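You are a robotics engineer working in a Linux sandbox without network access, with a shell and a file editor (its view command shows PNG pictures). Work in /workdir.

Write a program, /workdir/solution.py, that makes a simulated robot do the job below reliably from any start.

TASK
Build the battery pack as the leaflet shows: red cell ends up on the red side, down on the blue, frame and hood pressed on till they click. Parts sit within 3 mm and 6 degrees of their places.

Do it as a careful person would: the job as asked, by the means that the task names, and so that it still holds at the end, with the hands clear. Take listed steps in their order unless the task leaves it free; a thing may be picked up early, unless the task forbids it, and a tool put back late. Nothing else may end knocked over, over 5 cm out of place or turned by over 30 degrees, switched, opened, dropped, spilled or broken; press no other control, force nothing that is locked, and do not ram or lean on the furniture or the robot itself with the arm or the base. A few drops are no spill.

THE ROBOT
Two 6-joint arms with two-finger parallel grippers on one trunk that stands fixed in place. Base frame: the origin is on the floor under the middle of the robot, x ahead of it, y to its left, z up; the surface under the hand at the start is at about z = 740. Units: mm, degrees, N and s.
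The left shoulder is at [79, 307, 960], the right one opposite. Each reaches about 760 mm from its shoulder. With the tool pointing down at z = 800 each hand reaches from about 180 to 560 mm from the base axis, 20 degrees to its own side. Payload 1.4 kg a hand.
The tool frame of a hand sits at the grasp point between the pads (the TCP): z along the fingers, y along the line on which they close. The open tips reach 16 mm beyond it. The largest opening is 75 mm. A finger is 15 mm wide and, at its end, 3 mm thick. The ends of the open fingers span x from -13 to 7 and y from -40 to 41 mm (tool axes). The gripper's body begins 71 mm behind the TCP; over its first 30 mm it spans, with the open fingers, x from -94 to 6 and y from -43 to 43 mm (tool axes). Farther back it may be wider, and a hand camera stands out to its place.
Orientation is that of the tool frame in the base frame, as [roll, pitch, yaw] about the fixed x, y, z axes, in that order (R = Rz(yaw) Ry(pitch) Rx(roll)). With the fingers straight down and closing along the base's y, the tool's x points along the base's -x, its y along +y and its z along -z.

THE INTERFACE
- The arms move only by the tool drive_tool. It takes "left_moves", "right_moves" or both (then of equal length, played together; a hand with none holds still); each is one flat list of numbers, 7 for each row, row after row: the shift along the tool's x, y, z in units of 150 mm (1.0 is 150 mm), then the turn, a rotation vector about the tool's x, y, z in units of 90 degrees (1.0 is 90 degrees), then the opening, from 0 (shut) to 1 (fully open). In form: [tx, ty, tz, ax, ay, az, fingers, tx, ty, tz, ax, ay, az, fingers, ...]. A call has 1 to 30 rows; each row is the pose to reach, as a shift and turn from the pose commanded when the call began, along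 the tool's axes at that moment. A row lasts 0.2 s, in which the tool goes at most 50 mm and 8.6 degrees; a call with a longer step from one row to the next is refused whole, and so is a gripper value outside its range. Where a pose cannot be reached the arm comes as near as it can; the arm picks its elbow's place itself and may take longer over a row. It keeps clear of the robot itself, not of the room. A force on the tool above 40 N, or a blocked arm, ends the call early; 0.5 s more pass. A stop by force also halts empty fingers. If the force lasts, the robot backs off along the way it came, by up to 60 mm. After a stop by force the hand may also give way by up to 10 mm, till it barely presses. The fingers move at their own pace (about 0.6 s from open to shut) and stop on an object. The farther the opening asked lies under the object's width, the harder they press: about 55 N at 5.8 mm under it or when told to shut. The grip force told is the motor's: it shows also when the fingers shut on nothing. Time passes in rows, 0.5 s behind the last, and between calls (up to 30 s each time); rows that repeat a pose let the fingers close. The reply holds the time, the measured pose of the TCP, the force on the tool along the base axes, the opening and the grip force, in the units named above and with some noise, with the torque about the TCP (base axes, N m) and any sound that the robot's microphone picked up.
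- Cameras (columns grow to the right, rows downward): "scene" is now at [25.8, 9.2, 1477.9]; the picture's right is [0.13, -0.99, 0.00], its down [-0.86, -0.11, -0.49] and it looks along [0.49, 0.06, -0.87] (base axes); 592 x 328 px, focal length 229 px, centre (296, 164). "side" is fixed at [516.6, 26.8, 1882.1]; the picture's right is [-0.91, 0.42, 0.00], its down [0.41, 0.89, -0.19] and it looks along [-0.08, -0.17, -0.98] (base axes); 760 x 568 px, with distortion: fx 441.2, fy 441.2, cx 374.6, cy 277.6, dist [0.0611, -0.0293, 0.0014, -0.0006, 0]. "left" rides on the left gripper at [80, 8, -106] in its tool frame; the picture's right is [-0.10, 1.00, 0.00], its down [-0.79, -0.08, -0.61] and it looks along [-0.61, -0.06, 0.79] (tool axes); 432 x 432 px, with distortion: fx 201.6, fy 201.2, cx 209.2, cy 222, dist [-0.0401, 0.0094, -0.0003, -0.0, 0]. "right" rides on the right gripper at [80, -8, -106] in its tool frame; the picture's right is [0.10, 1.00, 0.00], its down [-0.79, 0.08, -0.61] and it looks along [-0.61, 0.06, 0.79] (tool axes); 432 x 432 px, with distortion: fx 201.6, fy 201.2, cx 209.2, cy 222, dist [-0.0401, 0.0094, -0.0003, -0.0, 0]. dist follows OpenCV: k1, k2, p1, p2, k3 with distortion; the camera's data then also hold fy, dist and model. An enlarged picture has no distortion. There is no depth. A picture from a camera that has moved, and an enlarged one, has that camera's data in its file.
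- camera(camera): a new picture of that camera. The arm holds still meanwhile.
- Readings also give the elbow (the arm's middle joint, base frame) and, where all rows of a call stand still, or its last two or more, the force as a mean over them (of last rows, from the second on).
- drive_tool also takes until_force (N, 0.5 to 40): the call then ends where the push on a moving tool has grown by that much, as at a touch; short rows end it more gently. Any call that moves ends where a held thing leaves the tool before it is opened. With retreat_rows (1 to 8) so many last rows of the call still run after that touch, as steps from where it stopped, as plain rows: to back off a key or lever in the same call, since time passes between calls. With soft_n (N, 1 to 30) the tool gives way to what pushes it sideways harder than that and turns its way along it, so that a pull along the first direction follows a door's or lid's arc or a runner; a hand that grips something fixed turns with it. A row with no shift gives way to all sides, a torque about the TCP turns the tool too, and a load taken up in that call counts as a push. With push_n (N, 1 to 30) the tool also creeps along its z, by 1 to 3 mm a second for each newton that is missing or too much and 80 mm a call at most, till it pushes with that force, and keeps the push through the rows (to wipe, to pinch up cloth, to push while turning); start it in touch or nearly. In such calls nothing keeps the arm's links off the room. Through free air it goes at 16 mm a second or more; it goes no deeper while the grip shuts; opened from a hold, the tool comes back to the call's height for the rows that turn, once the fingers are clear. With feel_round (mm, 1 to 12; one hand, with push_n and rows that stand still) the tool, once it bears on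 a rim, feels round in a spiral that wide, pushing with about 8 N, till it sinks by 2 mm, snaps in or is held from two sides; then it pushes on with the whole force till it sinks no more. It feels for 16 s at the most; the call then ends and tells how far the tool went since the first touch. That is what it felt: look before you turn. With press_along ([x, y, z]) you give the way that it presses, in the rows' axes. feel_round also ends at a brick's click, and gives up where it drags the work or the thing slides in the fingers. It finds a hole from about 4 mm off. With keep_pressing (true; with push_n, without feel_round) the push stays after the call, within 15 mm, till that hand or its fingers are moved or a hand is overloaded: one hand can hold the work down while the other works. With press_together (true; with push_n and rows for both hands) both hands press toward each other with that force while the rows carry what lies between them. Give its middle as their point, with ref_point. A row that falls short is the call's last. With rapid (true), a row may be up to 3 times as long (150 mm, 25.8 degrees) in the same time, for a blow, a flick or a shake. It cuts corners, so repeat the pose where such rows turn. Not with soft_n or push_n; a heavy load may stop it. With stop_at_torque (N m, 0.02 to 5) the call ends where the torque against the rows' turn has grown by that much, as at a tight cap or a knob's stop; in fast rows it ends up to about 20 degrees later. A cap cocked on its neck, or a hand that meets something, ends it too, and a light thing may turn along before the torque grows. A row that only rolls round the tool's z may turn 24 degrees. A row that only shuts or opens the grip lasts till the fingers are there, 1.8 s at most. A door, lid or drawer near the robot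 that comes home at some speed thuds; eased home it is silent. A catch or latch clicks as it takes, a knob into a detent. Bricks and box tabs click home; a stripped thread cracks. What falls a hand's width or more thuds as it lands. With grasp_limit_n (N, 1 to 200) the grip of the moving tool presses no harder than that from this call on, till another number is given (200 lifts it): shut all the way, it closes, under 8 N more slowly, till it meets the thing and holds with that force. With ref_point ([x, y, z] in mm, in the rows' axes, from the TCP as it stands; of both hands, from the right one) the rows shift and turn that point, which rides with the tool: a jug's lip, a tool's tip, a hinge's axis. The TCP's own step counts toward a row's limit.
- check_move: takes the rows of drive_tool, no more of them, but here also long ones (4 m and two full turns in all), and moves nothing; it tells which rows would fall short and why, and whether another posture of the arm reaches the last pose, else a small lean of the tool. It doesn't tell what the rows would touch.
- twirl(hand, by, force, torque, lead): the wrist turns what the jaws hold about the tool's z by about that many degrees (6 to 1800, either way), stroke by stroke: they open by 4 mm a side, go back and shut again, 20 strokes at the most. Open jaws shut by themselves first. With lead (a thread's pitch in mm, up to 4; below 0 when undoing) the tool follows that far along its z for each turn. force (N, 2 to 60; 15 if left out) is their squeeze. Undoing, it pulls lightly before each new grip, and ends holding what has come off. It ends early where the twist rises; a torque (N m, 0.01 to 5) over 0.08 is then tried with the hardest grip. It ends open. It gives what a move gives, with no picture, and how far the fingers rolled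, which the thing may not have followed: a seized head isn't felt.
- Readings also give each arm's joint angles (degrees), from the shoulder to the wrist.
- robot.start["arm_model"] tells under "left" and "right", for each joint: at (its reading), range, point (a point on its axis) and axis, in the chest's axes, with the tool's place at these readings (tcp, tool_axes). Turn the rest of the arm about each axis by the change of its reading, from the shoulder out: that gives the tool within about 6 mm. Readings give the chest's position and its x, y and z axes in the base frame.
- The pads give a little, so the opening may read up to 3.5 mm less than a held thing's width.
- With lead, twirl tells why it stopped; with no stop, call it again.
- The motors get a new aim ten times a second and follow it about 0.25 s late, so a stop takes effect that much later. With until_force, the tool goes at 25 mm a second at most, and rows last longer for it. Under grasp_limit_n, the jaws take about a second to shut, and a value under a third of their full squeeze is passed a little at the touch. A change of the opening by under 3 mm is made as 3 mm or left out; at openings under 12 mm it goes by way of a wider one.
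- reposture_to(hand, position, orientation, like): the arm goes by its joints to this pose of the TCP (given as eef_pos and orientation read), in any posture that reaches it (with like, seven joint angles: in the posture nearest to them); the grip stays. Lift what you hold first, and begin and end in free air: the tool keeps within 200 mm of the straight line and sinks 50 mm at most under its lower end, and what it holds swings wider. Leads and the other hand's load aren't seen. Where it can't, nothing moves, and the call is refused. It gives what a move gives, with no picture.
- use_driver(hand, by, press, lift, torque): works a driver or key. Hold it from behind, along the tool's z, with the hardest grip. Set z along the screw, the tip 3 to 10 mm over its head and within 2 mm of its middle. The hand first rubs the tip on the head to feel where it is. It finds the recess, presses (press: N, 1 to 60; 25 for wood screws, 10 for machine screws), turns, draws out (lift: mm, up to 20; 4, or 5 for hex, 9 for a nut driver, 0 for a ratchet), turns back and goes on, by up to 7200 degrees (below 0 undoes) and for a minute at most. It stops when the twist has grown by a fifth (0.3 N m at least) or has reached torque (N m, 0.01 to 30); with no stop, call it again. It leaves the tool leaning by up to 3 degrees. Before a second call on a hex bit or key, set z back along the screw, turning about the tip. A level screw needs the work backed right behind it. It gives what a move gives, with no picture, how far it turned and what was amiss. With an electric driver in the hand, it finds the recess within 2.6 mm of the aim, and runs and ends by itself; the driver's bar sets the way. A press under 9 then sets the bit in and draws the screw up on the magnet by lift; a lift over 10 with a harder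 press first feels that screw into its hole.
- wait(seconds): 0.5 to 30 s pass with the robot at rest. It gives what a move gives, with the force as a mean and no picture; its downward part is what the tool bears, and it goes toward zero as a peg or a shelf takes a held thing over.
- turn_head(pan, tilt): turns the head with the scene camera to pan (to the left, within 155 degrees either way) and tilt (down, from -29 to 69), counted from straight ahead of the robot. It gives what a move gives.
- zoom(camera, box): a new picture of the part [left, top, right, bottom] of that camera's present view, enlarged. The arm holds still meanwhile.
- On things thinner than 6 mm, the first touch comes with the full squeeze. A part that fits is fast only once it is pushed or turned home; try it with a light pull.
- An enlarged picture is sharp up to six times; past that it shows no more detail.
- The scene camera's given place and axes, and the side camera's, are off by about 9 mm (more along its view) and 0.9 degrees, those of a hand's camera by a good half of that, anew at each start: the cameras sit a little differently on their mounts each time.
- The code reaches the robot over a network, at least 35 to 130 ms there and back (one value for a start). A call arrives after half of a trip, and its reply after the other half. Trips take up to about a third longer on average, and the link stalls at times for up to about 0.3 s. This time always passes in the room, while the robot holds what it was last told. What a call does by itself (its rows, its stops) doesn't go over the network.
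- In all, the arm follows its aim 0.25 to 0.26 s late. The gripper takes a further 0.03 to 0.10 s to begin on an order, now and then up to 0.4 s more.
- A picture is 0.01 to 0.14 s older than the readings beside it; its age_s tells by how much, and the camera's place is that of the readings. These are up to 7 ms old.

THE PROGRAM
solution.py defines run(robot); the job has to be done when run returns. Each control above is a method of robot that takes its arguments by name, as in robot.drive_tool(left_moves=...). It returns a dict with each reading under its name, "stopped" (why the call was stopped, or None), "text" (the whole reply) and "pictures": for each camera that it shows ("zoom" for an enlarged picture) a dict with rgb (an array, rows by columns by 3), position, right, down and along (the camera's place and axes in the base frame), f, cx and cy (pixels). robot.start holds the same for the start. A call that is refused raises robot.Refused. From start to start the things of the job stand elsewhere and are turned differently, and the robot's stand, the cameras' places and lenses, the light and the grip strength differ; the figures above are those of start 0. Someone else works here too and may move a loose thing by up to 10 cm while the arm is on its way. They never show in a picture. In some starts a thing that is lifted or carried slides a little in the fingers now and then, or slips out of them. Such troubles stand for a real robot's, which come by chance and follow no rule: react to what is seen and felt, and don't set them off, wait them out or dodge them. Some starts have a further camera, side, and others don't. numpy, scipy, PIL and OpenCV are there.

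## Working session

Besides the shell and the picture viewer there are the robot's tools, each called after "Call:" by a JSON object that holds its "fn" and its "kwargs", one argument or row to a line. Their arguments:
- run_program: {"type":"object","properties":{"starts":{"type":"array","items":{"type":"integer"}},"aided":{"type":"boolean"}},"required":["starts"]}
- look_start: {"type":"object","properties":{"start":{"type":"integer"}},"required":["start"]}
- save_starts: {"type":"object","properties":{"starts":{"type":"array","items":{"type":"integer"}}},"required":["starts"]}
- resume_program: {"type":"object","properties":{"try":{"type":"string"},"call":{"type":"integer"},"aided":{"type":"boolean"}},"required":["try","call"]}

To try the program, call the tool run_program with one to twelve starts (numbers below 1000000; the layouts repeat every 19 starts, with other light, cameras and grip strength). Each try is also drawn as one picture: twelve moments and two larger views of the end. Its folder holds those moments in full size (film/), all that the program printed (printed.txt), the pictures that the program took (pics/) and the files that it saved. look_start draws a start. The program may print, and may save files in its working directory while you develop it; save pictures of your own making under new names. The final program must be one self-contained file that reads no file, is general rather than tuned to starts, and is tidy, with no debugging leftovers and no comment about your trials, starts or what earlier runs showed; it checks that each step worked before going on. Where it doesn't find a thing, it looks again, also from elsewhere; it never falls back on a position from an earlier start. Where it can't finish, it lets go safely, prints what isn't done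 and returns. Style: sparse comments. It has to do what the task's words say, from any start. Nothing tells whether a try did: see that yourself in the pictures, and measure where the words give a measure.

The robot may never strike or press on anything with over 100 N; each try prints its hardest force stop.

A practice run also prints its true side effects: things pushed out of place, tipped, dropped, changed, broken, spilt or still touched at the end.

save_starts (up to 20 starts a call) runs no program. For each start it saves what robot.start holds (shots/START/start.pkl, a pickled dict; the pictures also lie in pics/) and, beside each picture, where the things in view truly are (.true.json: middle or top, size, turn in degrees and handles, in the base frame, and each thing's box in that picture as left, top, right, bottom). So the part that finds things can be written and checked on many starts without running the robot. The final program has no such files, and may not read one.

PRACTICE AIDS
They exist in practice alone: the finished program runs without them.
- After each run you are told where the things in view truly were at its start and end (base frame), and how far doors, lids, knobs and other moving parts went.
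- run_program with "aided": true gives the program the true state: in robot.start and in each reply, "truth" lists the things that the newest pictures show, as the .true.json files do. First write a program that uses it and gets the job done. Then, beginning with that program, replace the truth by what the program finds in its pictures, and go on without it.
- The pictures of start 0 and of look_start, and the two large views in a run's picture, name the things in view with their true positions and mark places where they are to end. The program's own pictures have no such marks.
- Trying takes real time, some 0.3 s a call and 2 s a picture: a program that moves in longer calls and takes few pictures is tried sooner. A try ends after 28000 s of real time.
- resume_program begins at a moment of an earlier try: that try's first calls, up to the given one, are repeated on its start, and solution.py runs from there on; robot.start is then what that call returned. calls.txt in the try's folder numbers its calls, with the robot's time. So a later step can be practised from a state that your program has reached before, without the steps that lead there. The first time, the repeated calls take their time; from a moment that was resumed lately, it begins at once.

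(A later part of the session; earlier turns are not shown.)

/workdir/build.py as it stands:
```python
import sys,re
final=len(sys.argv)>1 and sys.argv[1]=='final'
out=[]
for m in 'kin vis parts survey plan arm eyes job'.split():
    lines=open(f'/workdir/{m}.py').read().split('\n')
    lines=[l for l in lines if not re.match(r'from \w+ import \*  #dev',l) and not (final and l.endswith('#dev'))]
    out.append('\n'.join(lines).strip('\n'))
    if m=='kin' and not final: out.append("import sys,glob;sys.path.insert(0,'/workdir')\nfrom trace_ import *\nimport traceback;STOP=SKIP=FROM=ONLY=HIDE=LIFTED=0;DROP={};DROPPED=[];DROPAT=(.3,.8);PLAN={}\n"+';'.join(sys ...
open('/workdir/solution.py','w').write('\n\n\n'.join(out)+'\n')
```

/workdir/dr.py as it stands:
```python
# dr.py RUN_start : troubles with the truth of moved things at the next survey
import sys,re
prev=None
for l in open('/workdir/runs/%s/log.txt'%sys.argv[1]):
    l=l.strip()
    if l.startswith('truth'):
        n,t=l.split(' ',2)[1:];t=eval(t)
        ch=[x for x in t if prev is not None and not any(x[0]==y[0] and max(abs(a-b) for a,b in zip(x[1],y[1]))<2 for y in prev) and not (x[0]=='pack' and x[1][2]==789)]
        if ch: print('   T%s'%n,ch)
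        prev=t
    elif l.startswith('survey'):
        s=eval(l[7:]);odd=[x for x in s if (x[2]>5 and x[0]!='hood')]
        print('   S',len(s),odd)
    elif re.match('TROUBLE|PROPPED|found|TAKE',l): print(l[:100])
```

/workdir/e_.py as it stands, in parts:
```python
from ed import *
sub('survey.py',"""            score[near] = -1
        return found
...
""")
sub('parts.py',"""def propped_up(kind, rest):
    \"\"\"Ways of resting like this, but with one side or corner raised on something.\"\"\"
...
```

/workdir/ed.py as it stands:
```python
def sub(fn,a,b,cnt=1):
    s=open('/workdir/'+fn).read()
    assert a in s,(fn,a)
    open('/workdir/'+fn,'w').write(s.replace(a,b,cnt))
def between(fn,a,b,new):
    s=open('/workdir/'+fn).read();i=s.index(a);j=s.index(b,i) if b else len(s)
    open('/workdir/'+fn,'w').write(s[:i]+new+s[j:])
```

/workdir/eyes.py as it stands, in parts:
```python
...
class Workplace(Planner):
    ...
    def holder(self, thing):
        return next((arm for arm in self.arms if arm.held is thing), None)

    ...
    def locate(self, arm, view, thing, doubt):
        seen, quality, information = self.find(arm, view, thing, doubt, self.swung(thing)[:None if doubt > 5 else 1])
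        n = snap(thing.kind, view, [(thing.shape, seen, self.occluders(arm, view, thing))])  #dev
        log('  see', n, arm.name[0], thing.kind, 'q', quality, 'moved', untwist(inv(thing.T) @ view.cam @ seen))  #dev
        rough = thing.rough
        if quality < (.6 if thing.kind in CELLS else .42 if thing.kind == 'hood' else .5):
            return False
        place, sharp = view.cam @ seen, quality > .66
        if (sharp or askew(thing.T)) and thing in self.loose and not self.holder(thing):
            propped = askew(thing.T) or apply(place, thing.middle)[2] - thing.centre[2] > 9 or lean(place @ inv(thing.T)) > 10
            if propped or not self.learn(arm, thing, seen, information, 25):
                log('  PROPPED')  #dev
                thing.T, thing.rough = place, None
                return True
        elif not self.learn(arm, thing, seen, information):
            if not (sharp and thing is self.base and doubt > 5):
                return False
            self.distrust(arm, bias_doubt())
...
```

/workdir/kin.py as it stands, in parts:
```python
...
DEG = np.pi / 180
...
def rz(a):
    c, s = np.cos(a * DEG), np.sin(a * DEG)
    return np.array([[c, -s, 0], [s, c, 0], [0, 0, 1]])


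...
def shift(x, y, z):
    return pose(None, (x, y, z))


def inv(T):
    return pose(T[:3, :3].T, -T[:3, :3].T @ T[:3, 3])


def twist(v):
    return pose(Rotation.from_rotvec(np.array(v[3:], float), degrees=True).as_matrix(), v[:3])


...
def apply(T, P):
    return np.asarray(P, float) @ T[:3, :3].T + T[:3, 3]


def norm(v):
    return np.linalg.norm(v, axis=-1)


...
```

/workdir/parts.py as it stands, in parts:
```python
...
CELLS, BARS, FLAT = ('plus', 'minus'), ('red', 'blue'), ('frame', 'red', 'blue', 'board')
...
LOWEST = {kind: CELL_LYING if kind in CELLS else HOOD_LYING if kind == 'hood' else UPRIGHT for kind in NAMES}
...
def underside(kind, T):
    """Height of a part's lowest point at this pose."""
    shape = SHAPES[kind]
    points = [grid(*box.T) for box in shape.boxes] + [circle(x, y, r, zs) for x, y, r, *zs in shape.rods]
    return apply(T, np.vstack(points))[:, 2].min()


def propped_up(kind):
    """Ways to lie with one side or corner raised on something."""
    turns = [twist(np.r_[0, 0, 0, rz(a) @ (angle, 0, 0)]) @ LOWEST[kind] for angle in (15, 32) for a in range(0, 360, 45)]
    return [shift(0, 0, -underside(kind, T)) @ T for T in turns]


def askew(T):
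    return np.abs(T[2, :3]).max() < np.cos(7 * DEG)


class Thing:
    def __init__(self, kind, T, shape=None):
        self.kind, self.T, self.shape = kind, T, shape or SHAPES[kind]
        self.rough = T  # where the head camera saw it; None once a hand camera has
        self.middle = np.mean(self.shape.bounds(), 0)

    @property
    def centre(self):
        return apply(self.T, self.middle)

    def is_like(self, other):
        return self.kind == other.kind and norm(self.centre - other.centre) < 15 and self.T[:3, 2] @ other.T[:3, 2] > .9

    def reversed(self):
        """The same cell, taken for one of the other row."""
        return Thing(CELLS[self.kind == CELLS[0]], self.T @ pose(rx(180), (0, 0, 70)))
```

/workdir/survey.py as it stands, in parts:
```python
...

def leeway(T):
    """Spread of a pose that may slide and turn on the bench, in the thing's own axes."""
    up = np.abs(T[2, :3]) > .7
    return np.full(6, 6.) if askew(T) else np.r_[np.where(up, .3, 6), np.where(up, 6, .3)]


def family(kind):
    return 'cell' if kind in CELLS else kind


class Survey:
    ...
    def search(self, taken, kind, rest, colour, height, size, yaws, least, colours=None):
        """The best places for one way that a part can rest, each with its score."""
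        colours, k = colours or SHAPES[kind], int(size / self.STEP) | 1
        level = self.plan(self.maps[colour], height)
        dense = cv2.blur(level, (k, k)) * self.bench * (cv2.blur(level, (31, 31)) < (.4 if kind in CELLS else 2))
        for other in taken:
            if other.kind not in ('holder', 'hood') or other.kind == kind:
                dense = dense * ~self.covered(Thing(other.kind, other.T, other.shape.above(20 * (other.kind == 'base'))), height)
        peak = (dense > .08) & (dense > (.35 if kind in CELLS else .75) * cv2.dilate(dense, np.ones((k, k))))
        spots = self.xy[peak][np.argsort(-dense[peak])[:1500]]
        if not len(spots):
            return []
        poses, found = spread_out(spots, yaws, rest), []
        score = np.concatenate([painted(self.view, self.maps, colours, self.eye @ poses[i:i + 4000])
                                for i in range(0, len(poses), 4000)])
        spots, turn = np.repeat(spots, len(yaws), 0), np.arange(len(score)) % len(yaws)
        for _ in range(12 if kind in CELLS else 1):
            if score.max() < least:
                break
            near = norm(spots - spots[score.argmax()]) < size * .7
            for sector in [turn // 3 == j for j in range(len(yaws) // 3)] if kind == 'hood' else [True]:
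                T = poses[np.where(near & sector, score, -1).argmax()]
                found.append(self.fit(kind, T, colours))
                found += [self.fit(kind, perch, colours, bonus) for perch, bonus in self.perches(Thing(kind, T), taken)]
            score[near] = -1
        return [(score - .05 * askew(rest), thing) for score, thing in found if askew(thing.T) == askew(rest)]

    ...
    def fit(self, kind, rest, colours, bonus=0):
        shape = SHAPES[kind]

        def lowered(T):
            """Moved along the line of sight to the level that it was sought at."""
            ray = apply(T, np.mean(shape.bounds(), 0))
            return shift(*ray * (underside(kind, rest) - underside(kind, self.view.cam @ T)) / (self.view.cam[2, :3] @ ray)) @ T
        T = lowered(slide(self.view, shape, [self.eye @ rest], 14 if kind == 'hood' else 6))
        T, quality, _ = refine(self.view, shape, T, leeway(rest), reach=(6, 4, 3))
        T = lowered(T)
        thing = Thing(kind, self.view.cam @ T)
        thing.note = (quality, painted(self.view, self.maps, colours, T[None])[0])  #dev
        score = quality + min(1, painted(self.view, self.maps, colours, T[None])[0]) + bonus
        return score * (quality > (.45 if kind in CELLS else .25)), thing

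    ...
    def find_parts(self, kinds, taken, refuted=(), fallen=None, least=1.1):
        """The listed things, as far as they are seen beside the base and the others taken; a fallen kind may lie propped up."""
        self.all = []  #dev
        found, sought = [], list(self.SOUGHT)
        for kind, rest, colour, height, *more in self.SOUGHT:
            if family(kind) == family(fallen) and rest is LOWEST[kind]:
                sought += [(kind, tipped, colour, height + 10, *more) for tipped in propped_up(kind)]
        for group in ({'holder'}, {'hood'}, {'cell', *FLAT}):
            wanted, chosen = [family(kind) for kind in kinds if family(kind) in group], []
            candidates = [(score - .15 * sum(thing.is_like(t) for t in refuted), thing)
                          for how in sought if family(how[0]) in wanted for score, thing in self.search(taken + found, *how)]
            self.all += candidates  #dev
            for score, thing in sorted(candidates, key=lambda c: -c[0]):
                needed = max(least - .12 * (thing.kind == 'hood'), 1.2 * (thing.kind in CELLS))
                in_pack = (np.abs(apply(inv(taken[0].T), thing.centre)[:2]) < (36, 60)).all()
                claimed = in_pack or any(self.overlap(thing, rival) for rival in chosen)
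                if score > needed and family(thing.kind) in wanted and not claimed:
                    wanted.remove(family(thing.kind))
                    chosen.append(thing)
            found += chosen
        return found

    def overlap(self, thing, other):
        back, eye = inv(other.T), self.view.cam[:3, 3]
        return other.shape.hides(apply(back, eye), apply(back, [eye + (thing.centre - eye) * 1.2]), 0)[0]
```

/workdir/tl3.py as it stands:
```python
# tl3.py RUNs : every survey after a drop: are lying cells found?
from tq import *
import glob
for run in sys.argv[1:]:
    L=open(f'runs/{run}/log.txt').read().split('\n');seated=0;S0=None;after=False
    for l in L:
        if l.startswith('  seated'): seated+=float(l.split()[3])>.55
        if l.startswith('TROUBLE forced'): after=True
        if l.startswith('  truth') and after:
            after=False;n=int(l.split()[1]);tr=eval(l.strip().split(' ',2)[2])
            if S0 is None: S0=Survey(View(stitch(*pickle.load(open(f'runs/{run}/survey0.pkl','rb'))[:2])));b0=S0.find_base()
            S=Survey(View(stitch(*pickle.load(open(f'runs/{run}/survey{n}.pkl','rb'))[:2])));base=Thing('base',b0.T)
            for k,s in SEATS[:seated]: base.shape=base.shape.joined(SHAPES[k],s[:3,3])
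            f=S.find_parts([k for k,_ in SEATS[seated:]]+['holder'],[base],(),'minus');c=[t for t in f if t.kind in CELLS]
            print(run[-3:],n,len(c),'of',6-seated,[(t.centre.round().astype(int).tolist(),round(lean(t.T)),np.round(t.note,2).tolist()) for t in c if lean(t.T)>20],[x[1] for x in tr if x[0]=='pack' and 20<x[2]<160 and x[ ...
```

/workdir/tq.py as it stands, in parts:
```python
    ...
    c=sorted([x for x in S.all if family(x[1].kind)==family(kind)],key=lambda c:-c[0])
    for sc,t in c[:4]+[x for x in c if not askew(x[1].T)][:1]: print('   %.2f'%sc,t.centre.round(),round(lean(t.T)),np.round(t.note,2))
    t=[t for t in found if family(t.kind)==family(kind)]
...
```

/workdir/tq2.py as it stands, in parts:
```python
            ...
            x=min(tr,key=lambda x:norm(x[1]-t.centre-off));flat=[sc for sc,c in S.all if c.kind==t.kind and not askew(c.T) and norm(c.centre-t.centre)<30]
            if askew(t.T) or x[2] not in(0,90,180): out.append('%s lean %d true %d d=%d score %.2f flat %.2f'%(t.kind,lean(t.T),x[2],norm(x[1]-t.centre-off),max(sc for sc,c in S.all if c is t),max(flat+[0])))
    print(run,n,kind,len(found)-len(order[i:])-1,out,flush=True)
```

```bash
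cd /workdir && python3 - <<'E'
from ed import *
between('parts.py','def propped_up(kind):','class Thing:','''def askew(kind, T):
    """Whether a part at this pose rests on none of its sides."""
    up = np.abs(T[2, :3])
    return max(norm(up[:2]) * (kind in CELLS), *up) < np.cos(7 * DEG)


def propped_up(kind):
    """Ways to lie with one side or corner raised on something."""
    turns = [twist(np.r_[0, 0, 0, rz(a) @ (angle, 0, 0)]) @ LOWEST[kind] for angle in (15, 32) for a in range(0, 360, 45)]
    return [shift(0, 0, -underside(kind, T)) @ T for T in turns if askew(kind, T)]


''')
sub('survey.py','def leeway(T):','def leeway(kind, T):')
sub('survey.py','if askew(T) else','if askew(kind, T) else')
sub('survey.py','leeway(rest)','leeway(kind, rest)')
sub('survey.py','''        return [(score - .05 * askew(rest), thing) for score, thing in found if askew(thing.T) == askew(rest)]''','''        tipped = askew(kind, rest)
        return [(score - .05 * tipped, thing) for score, thing in found if askew(kind, thing.T) == tipped]''')
sub('eyes.py','''        place, sharp = view.cam @ seen, quality > .66
        if (sharp or askew(thing.T)) and thing in self.loose and not self.holder(thing):
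            propped = askew(thing.T) or apply(''','''        place, sharp, tipped = view.cam @ seen, quality > .66, askew(thing.kind, thing.T)
        if (sharp or tipped) and thing in self.loose and not self.holder(thing):
            propped = tipped or apply(''')
for f in ('tq.py','tq2.py'):
    s=open(f).read().replace('askew(x[1].T)','askew(x[1].kind,x[1].T)').replace('askew(t.T)','askew(t.kind,t.T)');open(f,'w').write(s)
E
grep -n "askew(" *.py | grep -v "^solution" | cut -c1-150; python3 tl3.py 049_start109 049_start112 049_start111; for s in 111 112 117; do t=$(grep "^TROUBLE" runs/049_start$s/log.txt | awk '/forced/{x=$0} /no grip|a pose/{print x; exit}' | sed 's/.*\[//;s/\].*//'); echo $s $t;  python3 dr.py 049_start$s | head -12 | cut -c1-150; done
```

```text
e_.py:5:        return [(score - .05 * askew(rest), thing) for score, thing in found if askew(thing.T) == askew(rest)]
e_.py:7:sub('survey.py'," - .05 * askew(how[1]), thing)",", thing)")
e_.py:33:""","""        if (sharp or askew(thing.T)) and thing in self.loose and not self.holder(thing):
e_.py:34:            propped = askew(thing.T) or apply(place, thing.middle)[2] - thing.centre[2] > 9 or lean(place @ inv(thing.T)) > 8
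eyes.py:233:        place, sharp, tipped = view.cam @ seen, quality > .66, askew(thing.kind, thing.T)
job.py:254:    def lies_askew(self, arm, thing, seat):
job.py:417:                if self.lies_askew(eye, thing, seat):
parts.py:201:def askew(kind, T):
parts.py:210:    return [shift(0, 0, -underside(kind, T)) @ T for T in turns if askew(kind, T)]
survey.py:29:    return np.full(6, 6.) if askew(kind, T) else np.r_[np.where(up, .3, 6), np.where(up, 6, .3)]
survey.py:144:        tipped = askew(kind, rest)
survey.py:145:        return [(score - .05 * tipped, thing) for score, thing in found if askew(kind, thing.T) == tipped]
tq.py:17:    for sc,t in c[:4]+[x for x in c if not askew(x[1].kind,x[1].T)][:1]: print('   %.2f'%sc,t.centre.round(),round(lean(t.T)),np.round(t.note
tq.py:20:        t=max(t,key=lambda t:askew(t.kind,t.T));im=draw(S.view,[(t.shape,S.eye@t.T)],2);u,v=(S.view.pixel(apply(S.eye,t.centre))*2).astype(in
tq2.py:22:            x=min(tr,key=lambda x:norm(x[1]-t.centre-off));flat=[sc for sc,c in S.all if c.kind==t.kind and not askew(c.T) and norm(c.centre
tq2.py:23:            if askew(t.kind,t.T) or x[2] not in(0,90,180): out.append('%s lean %d true %d d=%d score %.2f flat %.2f'%(t.kind,lean(t.T),x[2],
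109 1 6 of 6 [([516, 356, 751], 90, [0.62, 0.82])] [[508, 399, 751]]
109 2 5 of 5 [([516, 356, 751], 90, [0.6, 0.8])] [[508, 399, 751]]
109 3 4 of 4 [([581, 369, 751], 90, [0.52, 0.94])] [[574, 413, 751]]
109 4 3 of 3 [([494, 297, 751], 90, [0.72, 0.95])] [[485, 336, 751]]
109 5 2 of 2 [([494, 297, 751], 90, [0.72, 0.95]), ([401, 294, 751], 90, [0.48, 0.94])] [[485, 336, 751], [389, 332, 751]]
109 6 1 of 1 [([393, 291, 755], 82, [0.55, 0.92])] [[386, 332, 751]]
112 1 6 of 6 [([591, 196, 751], 90, [0.66, 0.96])] [[596, 216, 751]]
112 2 5 of 5 [([591, 196, 751], 90, [0.66, 0.96]), ([712, 328, 756], 79, [0.6, 0.95])] [[596, 216, 751], [724, 354, 750]]
111 1 6 of 6 [([512, 139, 751], 90, [0.67, 0.94])] [[504, 135, 751]]
111 2 5 of 5 [([564, 173, 778], 81, [0.75, 0.94]), ([512, 139, 751], 90, [0.67, 0.94])] [[504, 135, 751]]
111 3 3 of 4 [] [[175, 45, 751]]
111 407.1
   S 12 []
TAKE minus left final q [-10.41  33.29 117.44 -22.81  -0.36  -0.22] cost 4.04 [72.0]
TROUBLE forced drop [109.2]
   T1 [('pack', [504, 135, 751], 90, -98)]
   S 12 [('minus', [510, 134, 751], 89)]
TAKE minus left final q [-11.37  45.16  95.14 -12.46  -1.1   -0.81] cost 4.01 [123.8]
TAKE minus left final q [  2.03  38.16 107.56 -15.75  17.19  13.99] cost 4.51 [201.9]
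TROUBLE forced drop [223.4]
   T2 [('pack', [560, 172, 773], 90, -143)]
   S 11 [('minus', [562, 169, 778], 99), ('minus', [511, 134, 751], 89)]
TAKE minus left stage q [-22.51  39.93 115.11 -18.07 -10.12 -10.66] cost 20.38 [238.2]
TAKE minus right final q [60.15 49.36 82.02  4.62  0.14  0.14] cost 3.28 [306.2]
112 206.5
   S 12 []
TAKE minus left final q [  4.4   28.82 125.38 -26.2    3.46   2.72] cost 4.25 [67.8]
TROUBLE forced drop [102.5]
   T1 [('pack', [596, 216, 751], 90, -162)]
   S 12 [('minus', [599, 214, 751], 90)]
TAKE minus left final q [ -0.46  38.07 108.7  -18.91  -0.38  -0.26] cost 4.14 [115.7]
TAKE minus left final q [ 10.36  36.89 112.4  -21.43   0.25   0.27] cost 4.53 [186.5]
TROUBLE forced drop [206.5]
   T2 [('pack', [724, 354, 750], 90, -171)]
   S 11 [('minus', [598, 214, 751], 90), ('minus', [719, 347, 756], 100)]
TAKE minus left stage q [-2.32 67.   53.1  44.56 32.97 63.25] cost 23.71 [219.1]
TAKE minus left final q [ 17.52  48.88  96.41  51.37  14.57 -40.05] cost 6.28 [288.1]
117 209.1
   S 12 []
TAKE minus right final q [32.27 53.5  75.79  2.78  1.64  1.56] cost 3.71 [71.2]
TROUBLE forced drop [94.9]
   T1 [('pack', [643, 38, 751], 90, -37)]
   S 12 [('minus', [646, 38, 750], 89)]
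TAKE minus right final q [38.37 58.05 67.06  6.78 -1.23 -1.08] cost 3.96 [108.8]
TAKE minus right final q [36.15 71.06 49.54 -0.51 -3.38 -1.85] cost 6.31 [185.2]
TROUBLE forced drop [209.1]
   T2 [('pack', [695, -29, 750], 90, -179)]
   S 11 [('minus', [695, -27, 751], 89), ('minus', [646, 39, 750], 89)]
TAKE minus right stage q [27.24 76.56 43.42 12.07 16.33 14.19] cost 29.78 [223.3]
TROUBLE a pose is out of the reach of the right arm [263.0]
```

```bash
cd /workdir && for s in 111 112 117; do t=$(grep "^TROUBLE no grip" runs/049_start$s/log.txt | head -1 | sed 's/.*\[//;s/\].*//'); awk -v t=$t '$2>t && /turn_head/ {print; exit}' runs/049_start$s/calls.txt; done; python3 build.py dev LIFTED=1 SKIP=2 STOP=8 "PLAN={s:dict(FROM='049_start%d'%s) for s in (111,112,117)}"
```

```text
275 541.7 s turn_head
200 368.5 s turn_head
215 424.8 s turn_head
```

Call:
{"fn": "resume_program", "kwargs": {
  "try": "049_start112",
  "call": 200,
  "aided": true
}}

```text
start 112: the program ran to its end; ended at 791 s after 218 calls; force stops 0; side effects: none; picture: runs/050_start112/film.png
truly, at the start (base frame, mm): green pack cell middle [520.0, 97.0, 775.0], turned -70.0 degrees; green pack cell middle [518.0, 197.0, 775.0], turned -157.0 degrees; green pack cell middle [540.0, -17.0, 775.0], turned -53.0 degrees; green pack cell middle [582.0, 299.0, 779.0], turned -75.0 degrees; green pack cell middle [521.0, 334.0, 779.0], turned -75.0 degrees; green pack cell middle [556.0, 395.0, 779.0], turned -75.0 degrees; red bus bar middle [404.0, -360.0, 754.0], turned -142.0 degrees; blue bus bar middle [495.0, -65.0, 754.0], turned 9.0 degrees; green circuit board middle [437.0, 41.0, 749.0], turned -104.0 degrees; white spacer frame middle [416.0, -208.0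, 749.0], turned -7.0 degrees; clear pack hood middle [652.0, -211.0, 773.0], turned -111.0 degrees; yellow cell holder middle [545.0, 341.0, 751.0], turned -75.0 degrees; thing middle [571.0, 665.0, 778.0], turned -90.0 degrees; pack base middle [630.0, 60.0, 781.0], turned -90.0 degrees
truly, at the end (base frame, mm): green pack cell middle [520.0, 97.0, 775.0], turned -70.0 degrees; green pack cell middle [518.0, 197.0, 775.0], turned -157.0 degrees; green pack cell middle [540.0, -17.0, 775.0], turned -53.0 degrees; green pack cell middle [642.0, 60.0, 789.0], turned -101.0 degrees; green pack cell middle [643.0, 33.0, 789.0], turned -14.0 degrees; green pack cell middle [642.0, 86.0, 789.0], turned 161.0 degrees; red bus bar middle [404.0, -360.0, 754.0], turned -142.0 degrees; blue bus bar middle [495.0, -65.0, 754.0], turned 9.0 degrees; green circuit board middle [437.0, 41.0, 749.0], turned -104.0 degrees; white spacer frame middle [416.0, -208.0, 749.0], turned -7.0 degrees; clear pack hood middle [652.0, -211.0, 773.0], turned -111.0 degrees
Not done: cell with its red end up, cell with its red end up, cell with its red end up, frame, blue bus bar, red bus bar, circuit board, hood
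```

Call:
{"fn": "resume_program", "kwargs": {
  "try": "049_start117",
  "call": 215,
  "aided": true
}}

```text
start 117: the program ran to its end; ended at 1789 s after 792 calls; force stops 0; side effects: none; picture: runs/051_start117/film.png
truly, at the start (base frame, mm): green pack cell middle [499.0, 214.0, 775.0], turned 6.0 degrees; green pack cell middle [372.0, -6.0, 775.0], turned -160.0 degrees; green pack cell middle [476.0, -236.0, 775.0], turned -111.0 degrees; green pack cell middle [592.0, 28.0, 779.0], turned -115.0 degrees; green pack cell middle [568.0, 95.0, 779.0], turned -115.0 degrees; green pack cell middle [634.0, 119.0, 779.0], turned -115.0 degrees; red bus bar middle [412.0, -177.0, 754.0], turned -172.0 degrees; blue bus bar middle [553.0, -192.0, 754.0], turned -72.0 degrees; green circuit board middle [499.0, -58.0, 749.0], turned -93.0 degrees; white spacer frame middle [509.0, -333.0, 749.0], turned -179.0 degrees; clear pack hood middle [475.0, -476.0, 773.0], turned 87.0 degrees; thing middle [571.0, 465.0, 778.0], turned -90.0 degrees; pack base middle [630.0, -140.0, 781.0], turned -90.0 degrees; thing middle [571.0, 675.0, 778.0], turned -90.0 degrees
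truly, at the end (base frame, mm): green pack cell middle [499.0, 214.0, 775.0], turned 6.0 degrees; green pack cell middle [372.0, -6.0, 775.0], turned -160.0 degrees; green pack cell middle [476.0, -236.0, 775.0], turned -111.0 degrees; green pack cell middle [642.0, -114.0, 789.0], turned -104.0 degrees; green pack cell middle [642.0, -140.0, 789.0], turned -141.0 degrees; green pack cell middle [642.0, -166.0, 789.0], turned 169.0 degrees; red bus bar middle [412.0, -177.0, 754.0], turned -172.0 degrees; blue bus bar middle [553.0, -192.0, 754.0], turned -72.0 degrees; green circuit board middle [499.0, -58.0, 749.0], turned -93.0 degrees; white spacer frame middle [509.0, -333.0, 749.0], turned -179.0 degrees; clear pack hood middle [475.0, -476.0, 773.0], turned 87.0 degrees
Setback: the left arm fell short
Setback: the left arm fell short
Not done: cell with its red end up, cell with its red end up, cell with its red end up, frame, blue bus bar, red bus bar, circuit board, hood
```

Call:
{"fn": "resume_program", "kwargs": {
  "try": "049_start111",
  "call": 275,
  "aided": true
}}

```text
start 111: the program ran to its end; ended at 1551 s after 569 calls; force stops 0; side effects: none; picture: runs/052_start111/film.png
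truly, at the start (base frame, mm): green pack cell middle [399.0, 304.0, 775.0], turned -75.0 degrees; green pack cell middle [427.0, 19.0, 775.0], turned 3.0 degrees; green pack cell middle [450.0, -63.0, 775.0], turned -168.0 degrees; green pack cell middle [618.0, 187.0, 779.0], turned -67.0 degrees; green pack cell middle [552.0, 213.0, 779.0], turned -67.0 degrees; green pack cell middle [578.0, 279.0, 779.0], turned -67.0 degrees; red bus bar middle [437.0, -468.0, 754.0], turned 68.0 degrees; blue bus bar middle [398.0, -294.0, 754.0], turned 86.0 degrees; green circuit board middle [314.0, -45.0, 749.0], turned 83.0 degrees; white spacer frame middle [534.0, -278.0, 749.0], turned -86.0 degrees; clear pack hood middle [663.0, -275.0, 773.0], turned 9.0 degrees; thing middle [521.0, 565.0, 778.0], turned -90.0 degrees; pack base middle [580.0, -40.0, 781.0], turned -90.0 degrees; thing middle [627.0, 565.0, 778.0], turned -90.0 degrees; yellow cell holder middle [575.0, 223.0, 751.0], turned -67.0 degrees
truly, at the end (base frame, mm): green pack cell middle [399.0, 304.0, 775.0], turned -75.0 degrees; green pack cell middle [427.0, 19.0, 775.0], turned 3.0 degrees; green pack cell middle [450.0, -63.0, 775.0], turned -168.0 degrees; green pack cell middle [592.0, -40.0, 789.0], turned -79.0 degrees; green pack cell middle [592.0, -66.0, 789.0], turned 145.0 degrees; green pack cell middle [592.0, -14.0, 789.0], turned 36.0 degrees; red bus bar middle [437.0, -468.0, 754.0], turned 68.0 degrees; blue bus bar middle [398.0, -294.0, 754.0], turned 86.0 degrees; green circuit board middle [314.0, -45.0, 749.0], turned 83.0 degrees; white spacer frame middle [534.0, -278.0, 749.0], turned -86.0 degrees; clear pack hood middle [663.0, -275.0, 773.0], turned 9.0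 degrees
Setback: the left arm fell short
Not done: cell with its red end up, cell with its red end up, cell with its red end up, frame, blue bus bar, red bus bar, circuit board, hood
```

```bash
cd /workdir && for r in 050_start112 051_start117 052_start111; do echo == $r; python3 dr.py $r | cut -c1-150 | grep -v "^   S"; grep -h "out of reach\|leant" runs/$r/log.txt | cut -c1-300 | head -3; done
```

```text
== 050_start112
PROPPED
TAKE minus left rake q [ 3.76 67.31 65.05 -6.35 -0.85 44.38] [-10.8    5.6    9.63] [461.3]
   T1 [('pack', [722, 354, 750], 90, 6)]
TAKE minus left rake q [ 3.05 67.63 64.43 -6.05 -0.84 44.39] [-12.16   1.34  10.04] [514.6]
TAKE minus left rake q [ 4.08 67.83 63.91 -5.74 -0.83 44.39] [-12.16   1.09   9.89] [569.5]
   T3 [('pack', [713, 353, 750], 90, 4)]
PROPPED
TAKE minus left rake q [ 3.4  64.57 70.54 -9.1  -0.86 44.37] [-10.86   5.25   9.18] [628.0]
   T4 [('pack', [704, 351, 750], 90, 1)]
TAKE minus left stage q [ 5.04 78.06 35.56 26.48  3.22  3.71] cost 37.67 [665.0]
TAKE minus left final q [-32.23  41.32 111.94  39.13 -18.33  55.09] cost 5.67 [727.5]
== 051_start117
found by hand plus [646.36  30.5  750.5 ] 90.00 (0.6155073633644127, np.float64(0.8884382427537636))
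TAKE minus right rake q [27.51 69.32 62.57 -5.85 -2.74 58.01] [-12.53   0.78  59.92] [640.6]
   T3 [('pack', [645, 31, 750], 90, -36)]
TAKE minus right rake q [ 35.33  70.27  60.58  -4.73   4.26 -56.9 ] [-12.53  -1.93  58.74] [721.3]
   T4 [('pack', [637, 23, 750], 90, -35)]
found by hand plus [640.55  17.04 750.5 ] 90.00 (0.7030354660981418, np.float64(0.8884382427537636))
TAKE minus right rake q [ 34.31  67.71  63.92  -5.55   3.62 -42.37] [-12.16  -2.37  58.21] [864.7]
   T7 [('pack', [624, 11, 750], 90, -29)]
found by hand plus [498.18 208.94 775.01] 0.07 (0.7673954870689771, np.float64(0.8136511723745685))
TAKE minus left stage q [   7.98   52.46   98.42   16.94   44.65 -107.02] cost 36.37 [984.7]
TROUBLE the left arm fell short [1013.2]
TROUBLE the left arm fell short [1016.4]
TAKE minus right rake q [ 27.18  63.08  73.63 -10.69  -1.83  43.67] [-12.16   1.12  60.1 ] [1067.0]
TAKE minus right rake q [ 27.19  63.    73.8  -10.77  -1.83  43.67] [-12.16   1.12  60.11] [1157.5]
TAKE minus right rake q [ 27.23  63.03  73.73 -10.74  -1.83  43.67] [-12.16   1.12  60.1 ] [1246.3]
   T18 [('pack', [611, 4, 750], 90, -30)]
TAKE minus right rake q [26.44 65.48 60.11 14.45 -2.01 57.6 ] [-12.11   0.27  60.4 ] [1335.5]
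   T21 [('pack', [608, -8, 750], 90, -29)]
TAKE minus right rake q [24.14 58.81 73.68  7.61 -2.95 56.47] [-12.11   0.21  37.4 ] [1400.3]
   T22 [('pack', [607, -11, 750], 90, -29)]
TAKE minus right rake q [23.87 58.15 74.96  6.98 -2.97 56.45] [-12.11   0.19  37.4 ] [1492.4]
   T25 [('pack', [602, -16, 750], 90, -28)]
TAKE minus right rake q [23.64 56.88 77.52  5.69 -3.01 56.41] [-12.11   0.14  37.4 ] [1555.1]
   T26 [('pack', [601, -20, 750], 90, -27)]
TAKE minus right rake q [23.37 56.2  78.91  4.99 -3.03 56.39] [-12.11   0.12  37.41] [1617.8]
   T27 [('pack', [597, -20, 750], 90, -29)]
TAKE minus right stage q [ 22.8   61.34  70.1   11.88 -26.2  -30.66] cost 27.16 [1662.7]
TAKE minus right final q [-47.07  42.17 112.83  44.84 -17.15  39.25] cost 5.48 [1724.1]
  TEXT 1013.20 the left forearm leant on something, up to 7 N
  TEXT 1016.40 the left forearm leant on something, up to 6 N
== 052_start111
found by hand plus [173.8   48.76 750.58] 89.86 (0.8098337096948532, np.float64(0.9389814536357338))
TAKE minus left rake q [-50.15  57.99  82.3   70.11  27.36   6.93] [-16.61   4.33  19.88] [688.1]
TROUBLE the left arm fell short [706.6]
found by hand plus [173.94  48.9  750.59] 89.85 (0.817271341335254, np.float64(0.9411353270793373))
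TAKE minus right rake q [ 45.2   43.71 114.4   16.75 -61.88 -24.17] [-12.72   1.79  12.51] [812.3]
   T6 [('pack', [181, 47, 750], 90, -160)]
found by hand plus [179.51  50.79 750.57] 89.88 (0.814736342377635, np.float64(0.9512953881086249))
TAKE minus left rake q [-42.61  49.8   98.48  64.72  24.03 -92.09] [-15.48   8.51   7.34] [931.4]
   T9 [('pack', [183, 50, 750], 90, -161)]
found by hand plus [182.96  54.24 754.86] 82.56 (0.7528796638691362, np.float64(0.941876277003513))
PROPPED
TAKE minus left rake q [-43.07  50.99  97.04  64.84  24.19 -92.37] [-15.44   8.6    7.37] [1063.5]
   T12 [('pack', [186, 52, 750], 90, -161)]
found by hand plus [187.2   56.27 755.62] 81.09 (0.7420282807377909, np.float64(0.9512953881086249))
PROPPED
TAKE minus left rake q [-40.7   47.99 103.59  61.97  23.2  -90.72] [-10.44  14.24  30.31] [1202.8]
found by hand plus [183.45  55.32 750.58] 89.87 (0.8191880744764608, np.float64(0.9512953881086249))
TAKE minus left rake q [-42.15  50.54  96.87  65.43  24.25 -92.47] [-15.48   8.37   7.1 ] [1340.8]
   T18 [('pack', [187, 54, 750], 90, -162)]
TAKE minus left stage q [-36.11  52.06 102.41  51.33  31.7  -47.45] cost 31.39 [1397.6]
TAKE minus left final q [-12.8   41.7  112.11  34.18  24.83 -71.53] cost 5.66 [1486.1]
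  TEXT 706.60 left hand out of reach, approached as far as the arm can: row 10 (row 10: the arm would meet the robot's body; short by 4.0 mm and 1.0 degrees)
```

```bash
cd /workdir && python3 - <<'E'
from ed import *
sub('survey.py','''                in_pack = (np.abs(apply(inv(taken[0].T), thing.centre)[:2]) < (36, 60)).all()
                claimed = in_pack or any(self.overlap(thing, rival) for rival in chosen)
''','''                claimed = ((np.abs(apply(inv(taken[0].T), thing.centre)[:2]) < (36, 60)).all() or
                           any(family(t.kind) == family(thing.kind) and norm(t.centre - thing.centre) < 19 for t in taken) or
                           any(self.overlap(thing, rival) for rival in chosen))
''')
E
python3 ts.py runs/006_start20 runs/006_start21 | cut -c1-100; python3 build.py dev; mkdir -p old/v053 && cp kin.py vis.py parts.py survey.py plan.py arm.py eyes.py job.py old/v053/
```

```text
20 13 11s [-1. -2.] mi:2(6,9) mi:1(6,9) mi:2(6,9) | rej [('ho', 89, 1.3), ('ho', 89, 1.3), ('mi', 0,
21 13 9s [5. 7.] ho:7(5,7) mi:5(6,10) mi:6(6,9) mi:7(6,9) | rej [('mi', 0, 1.5), ('mi', 0, 1.5), ('m
```

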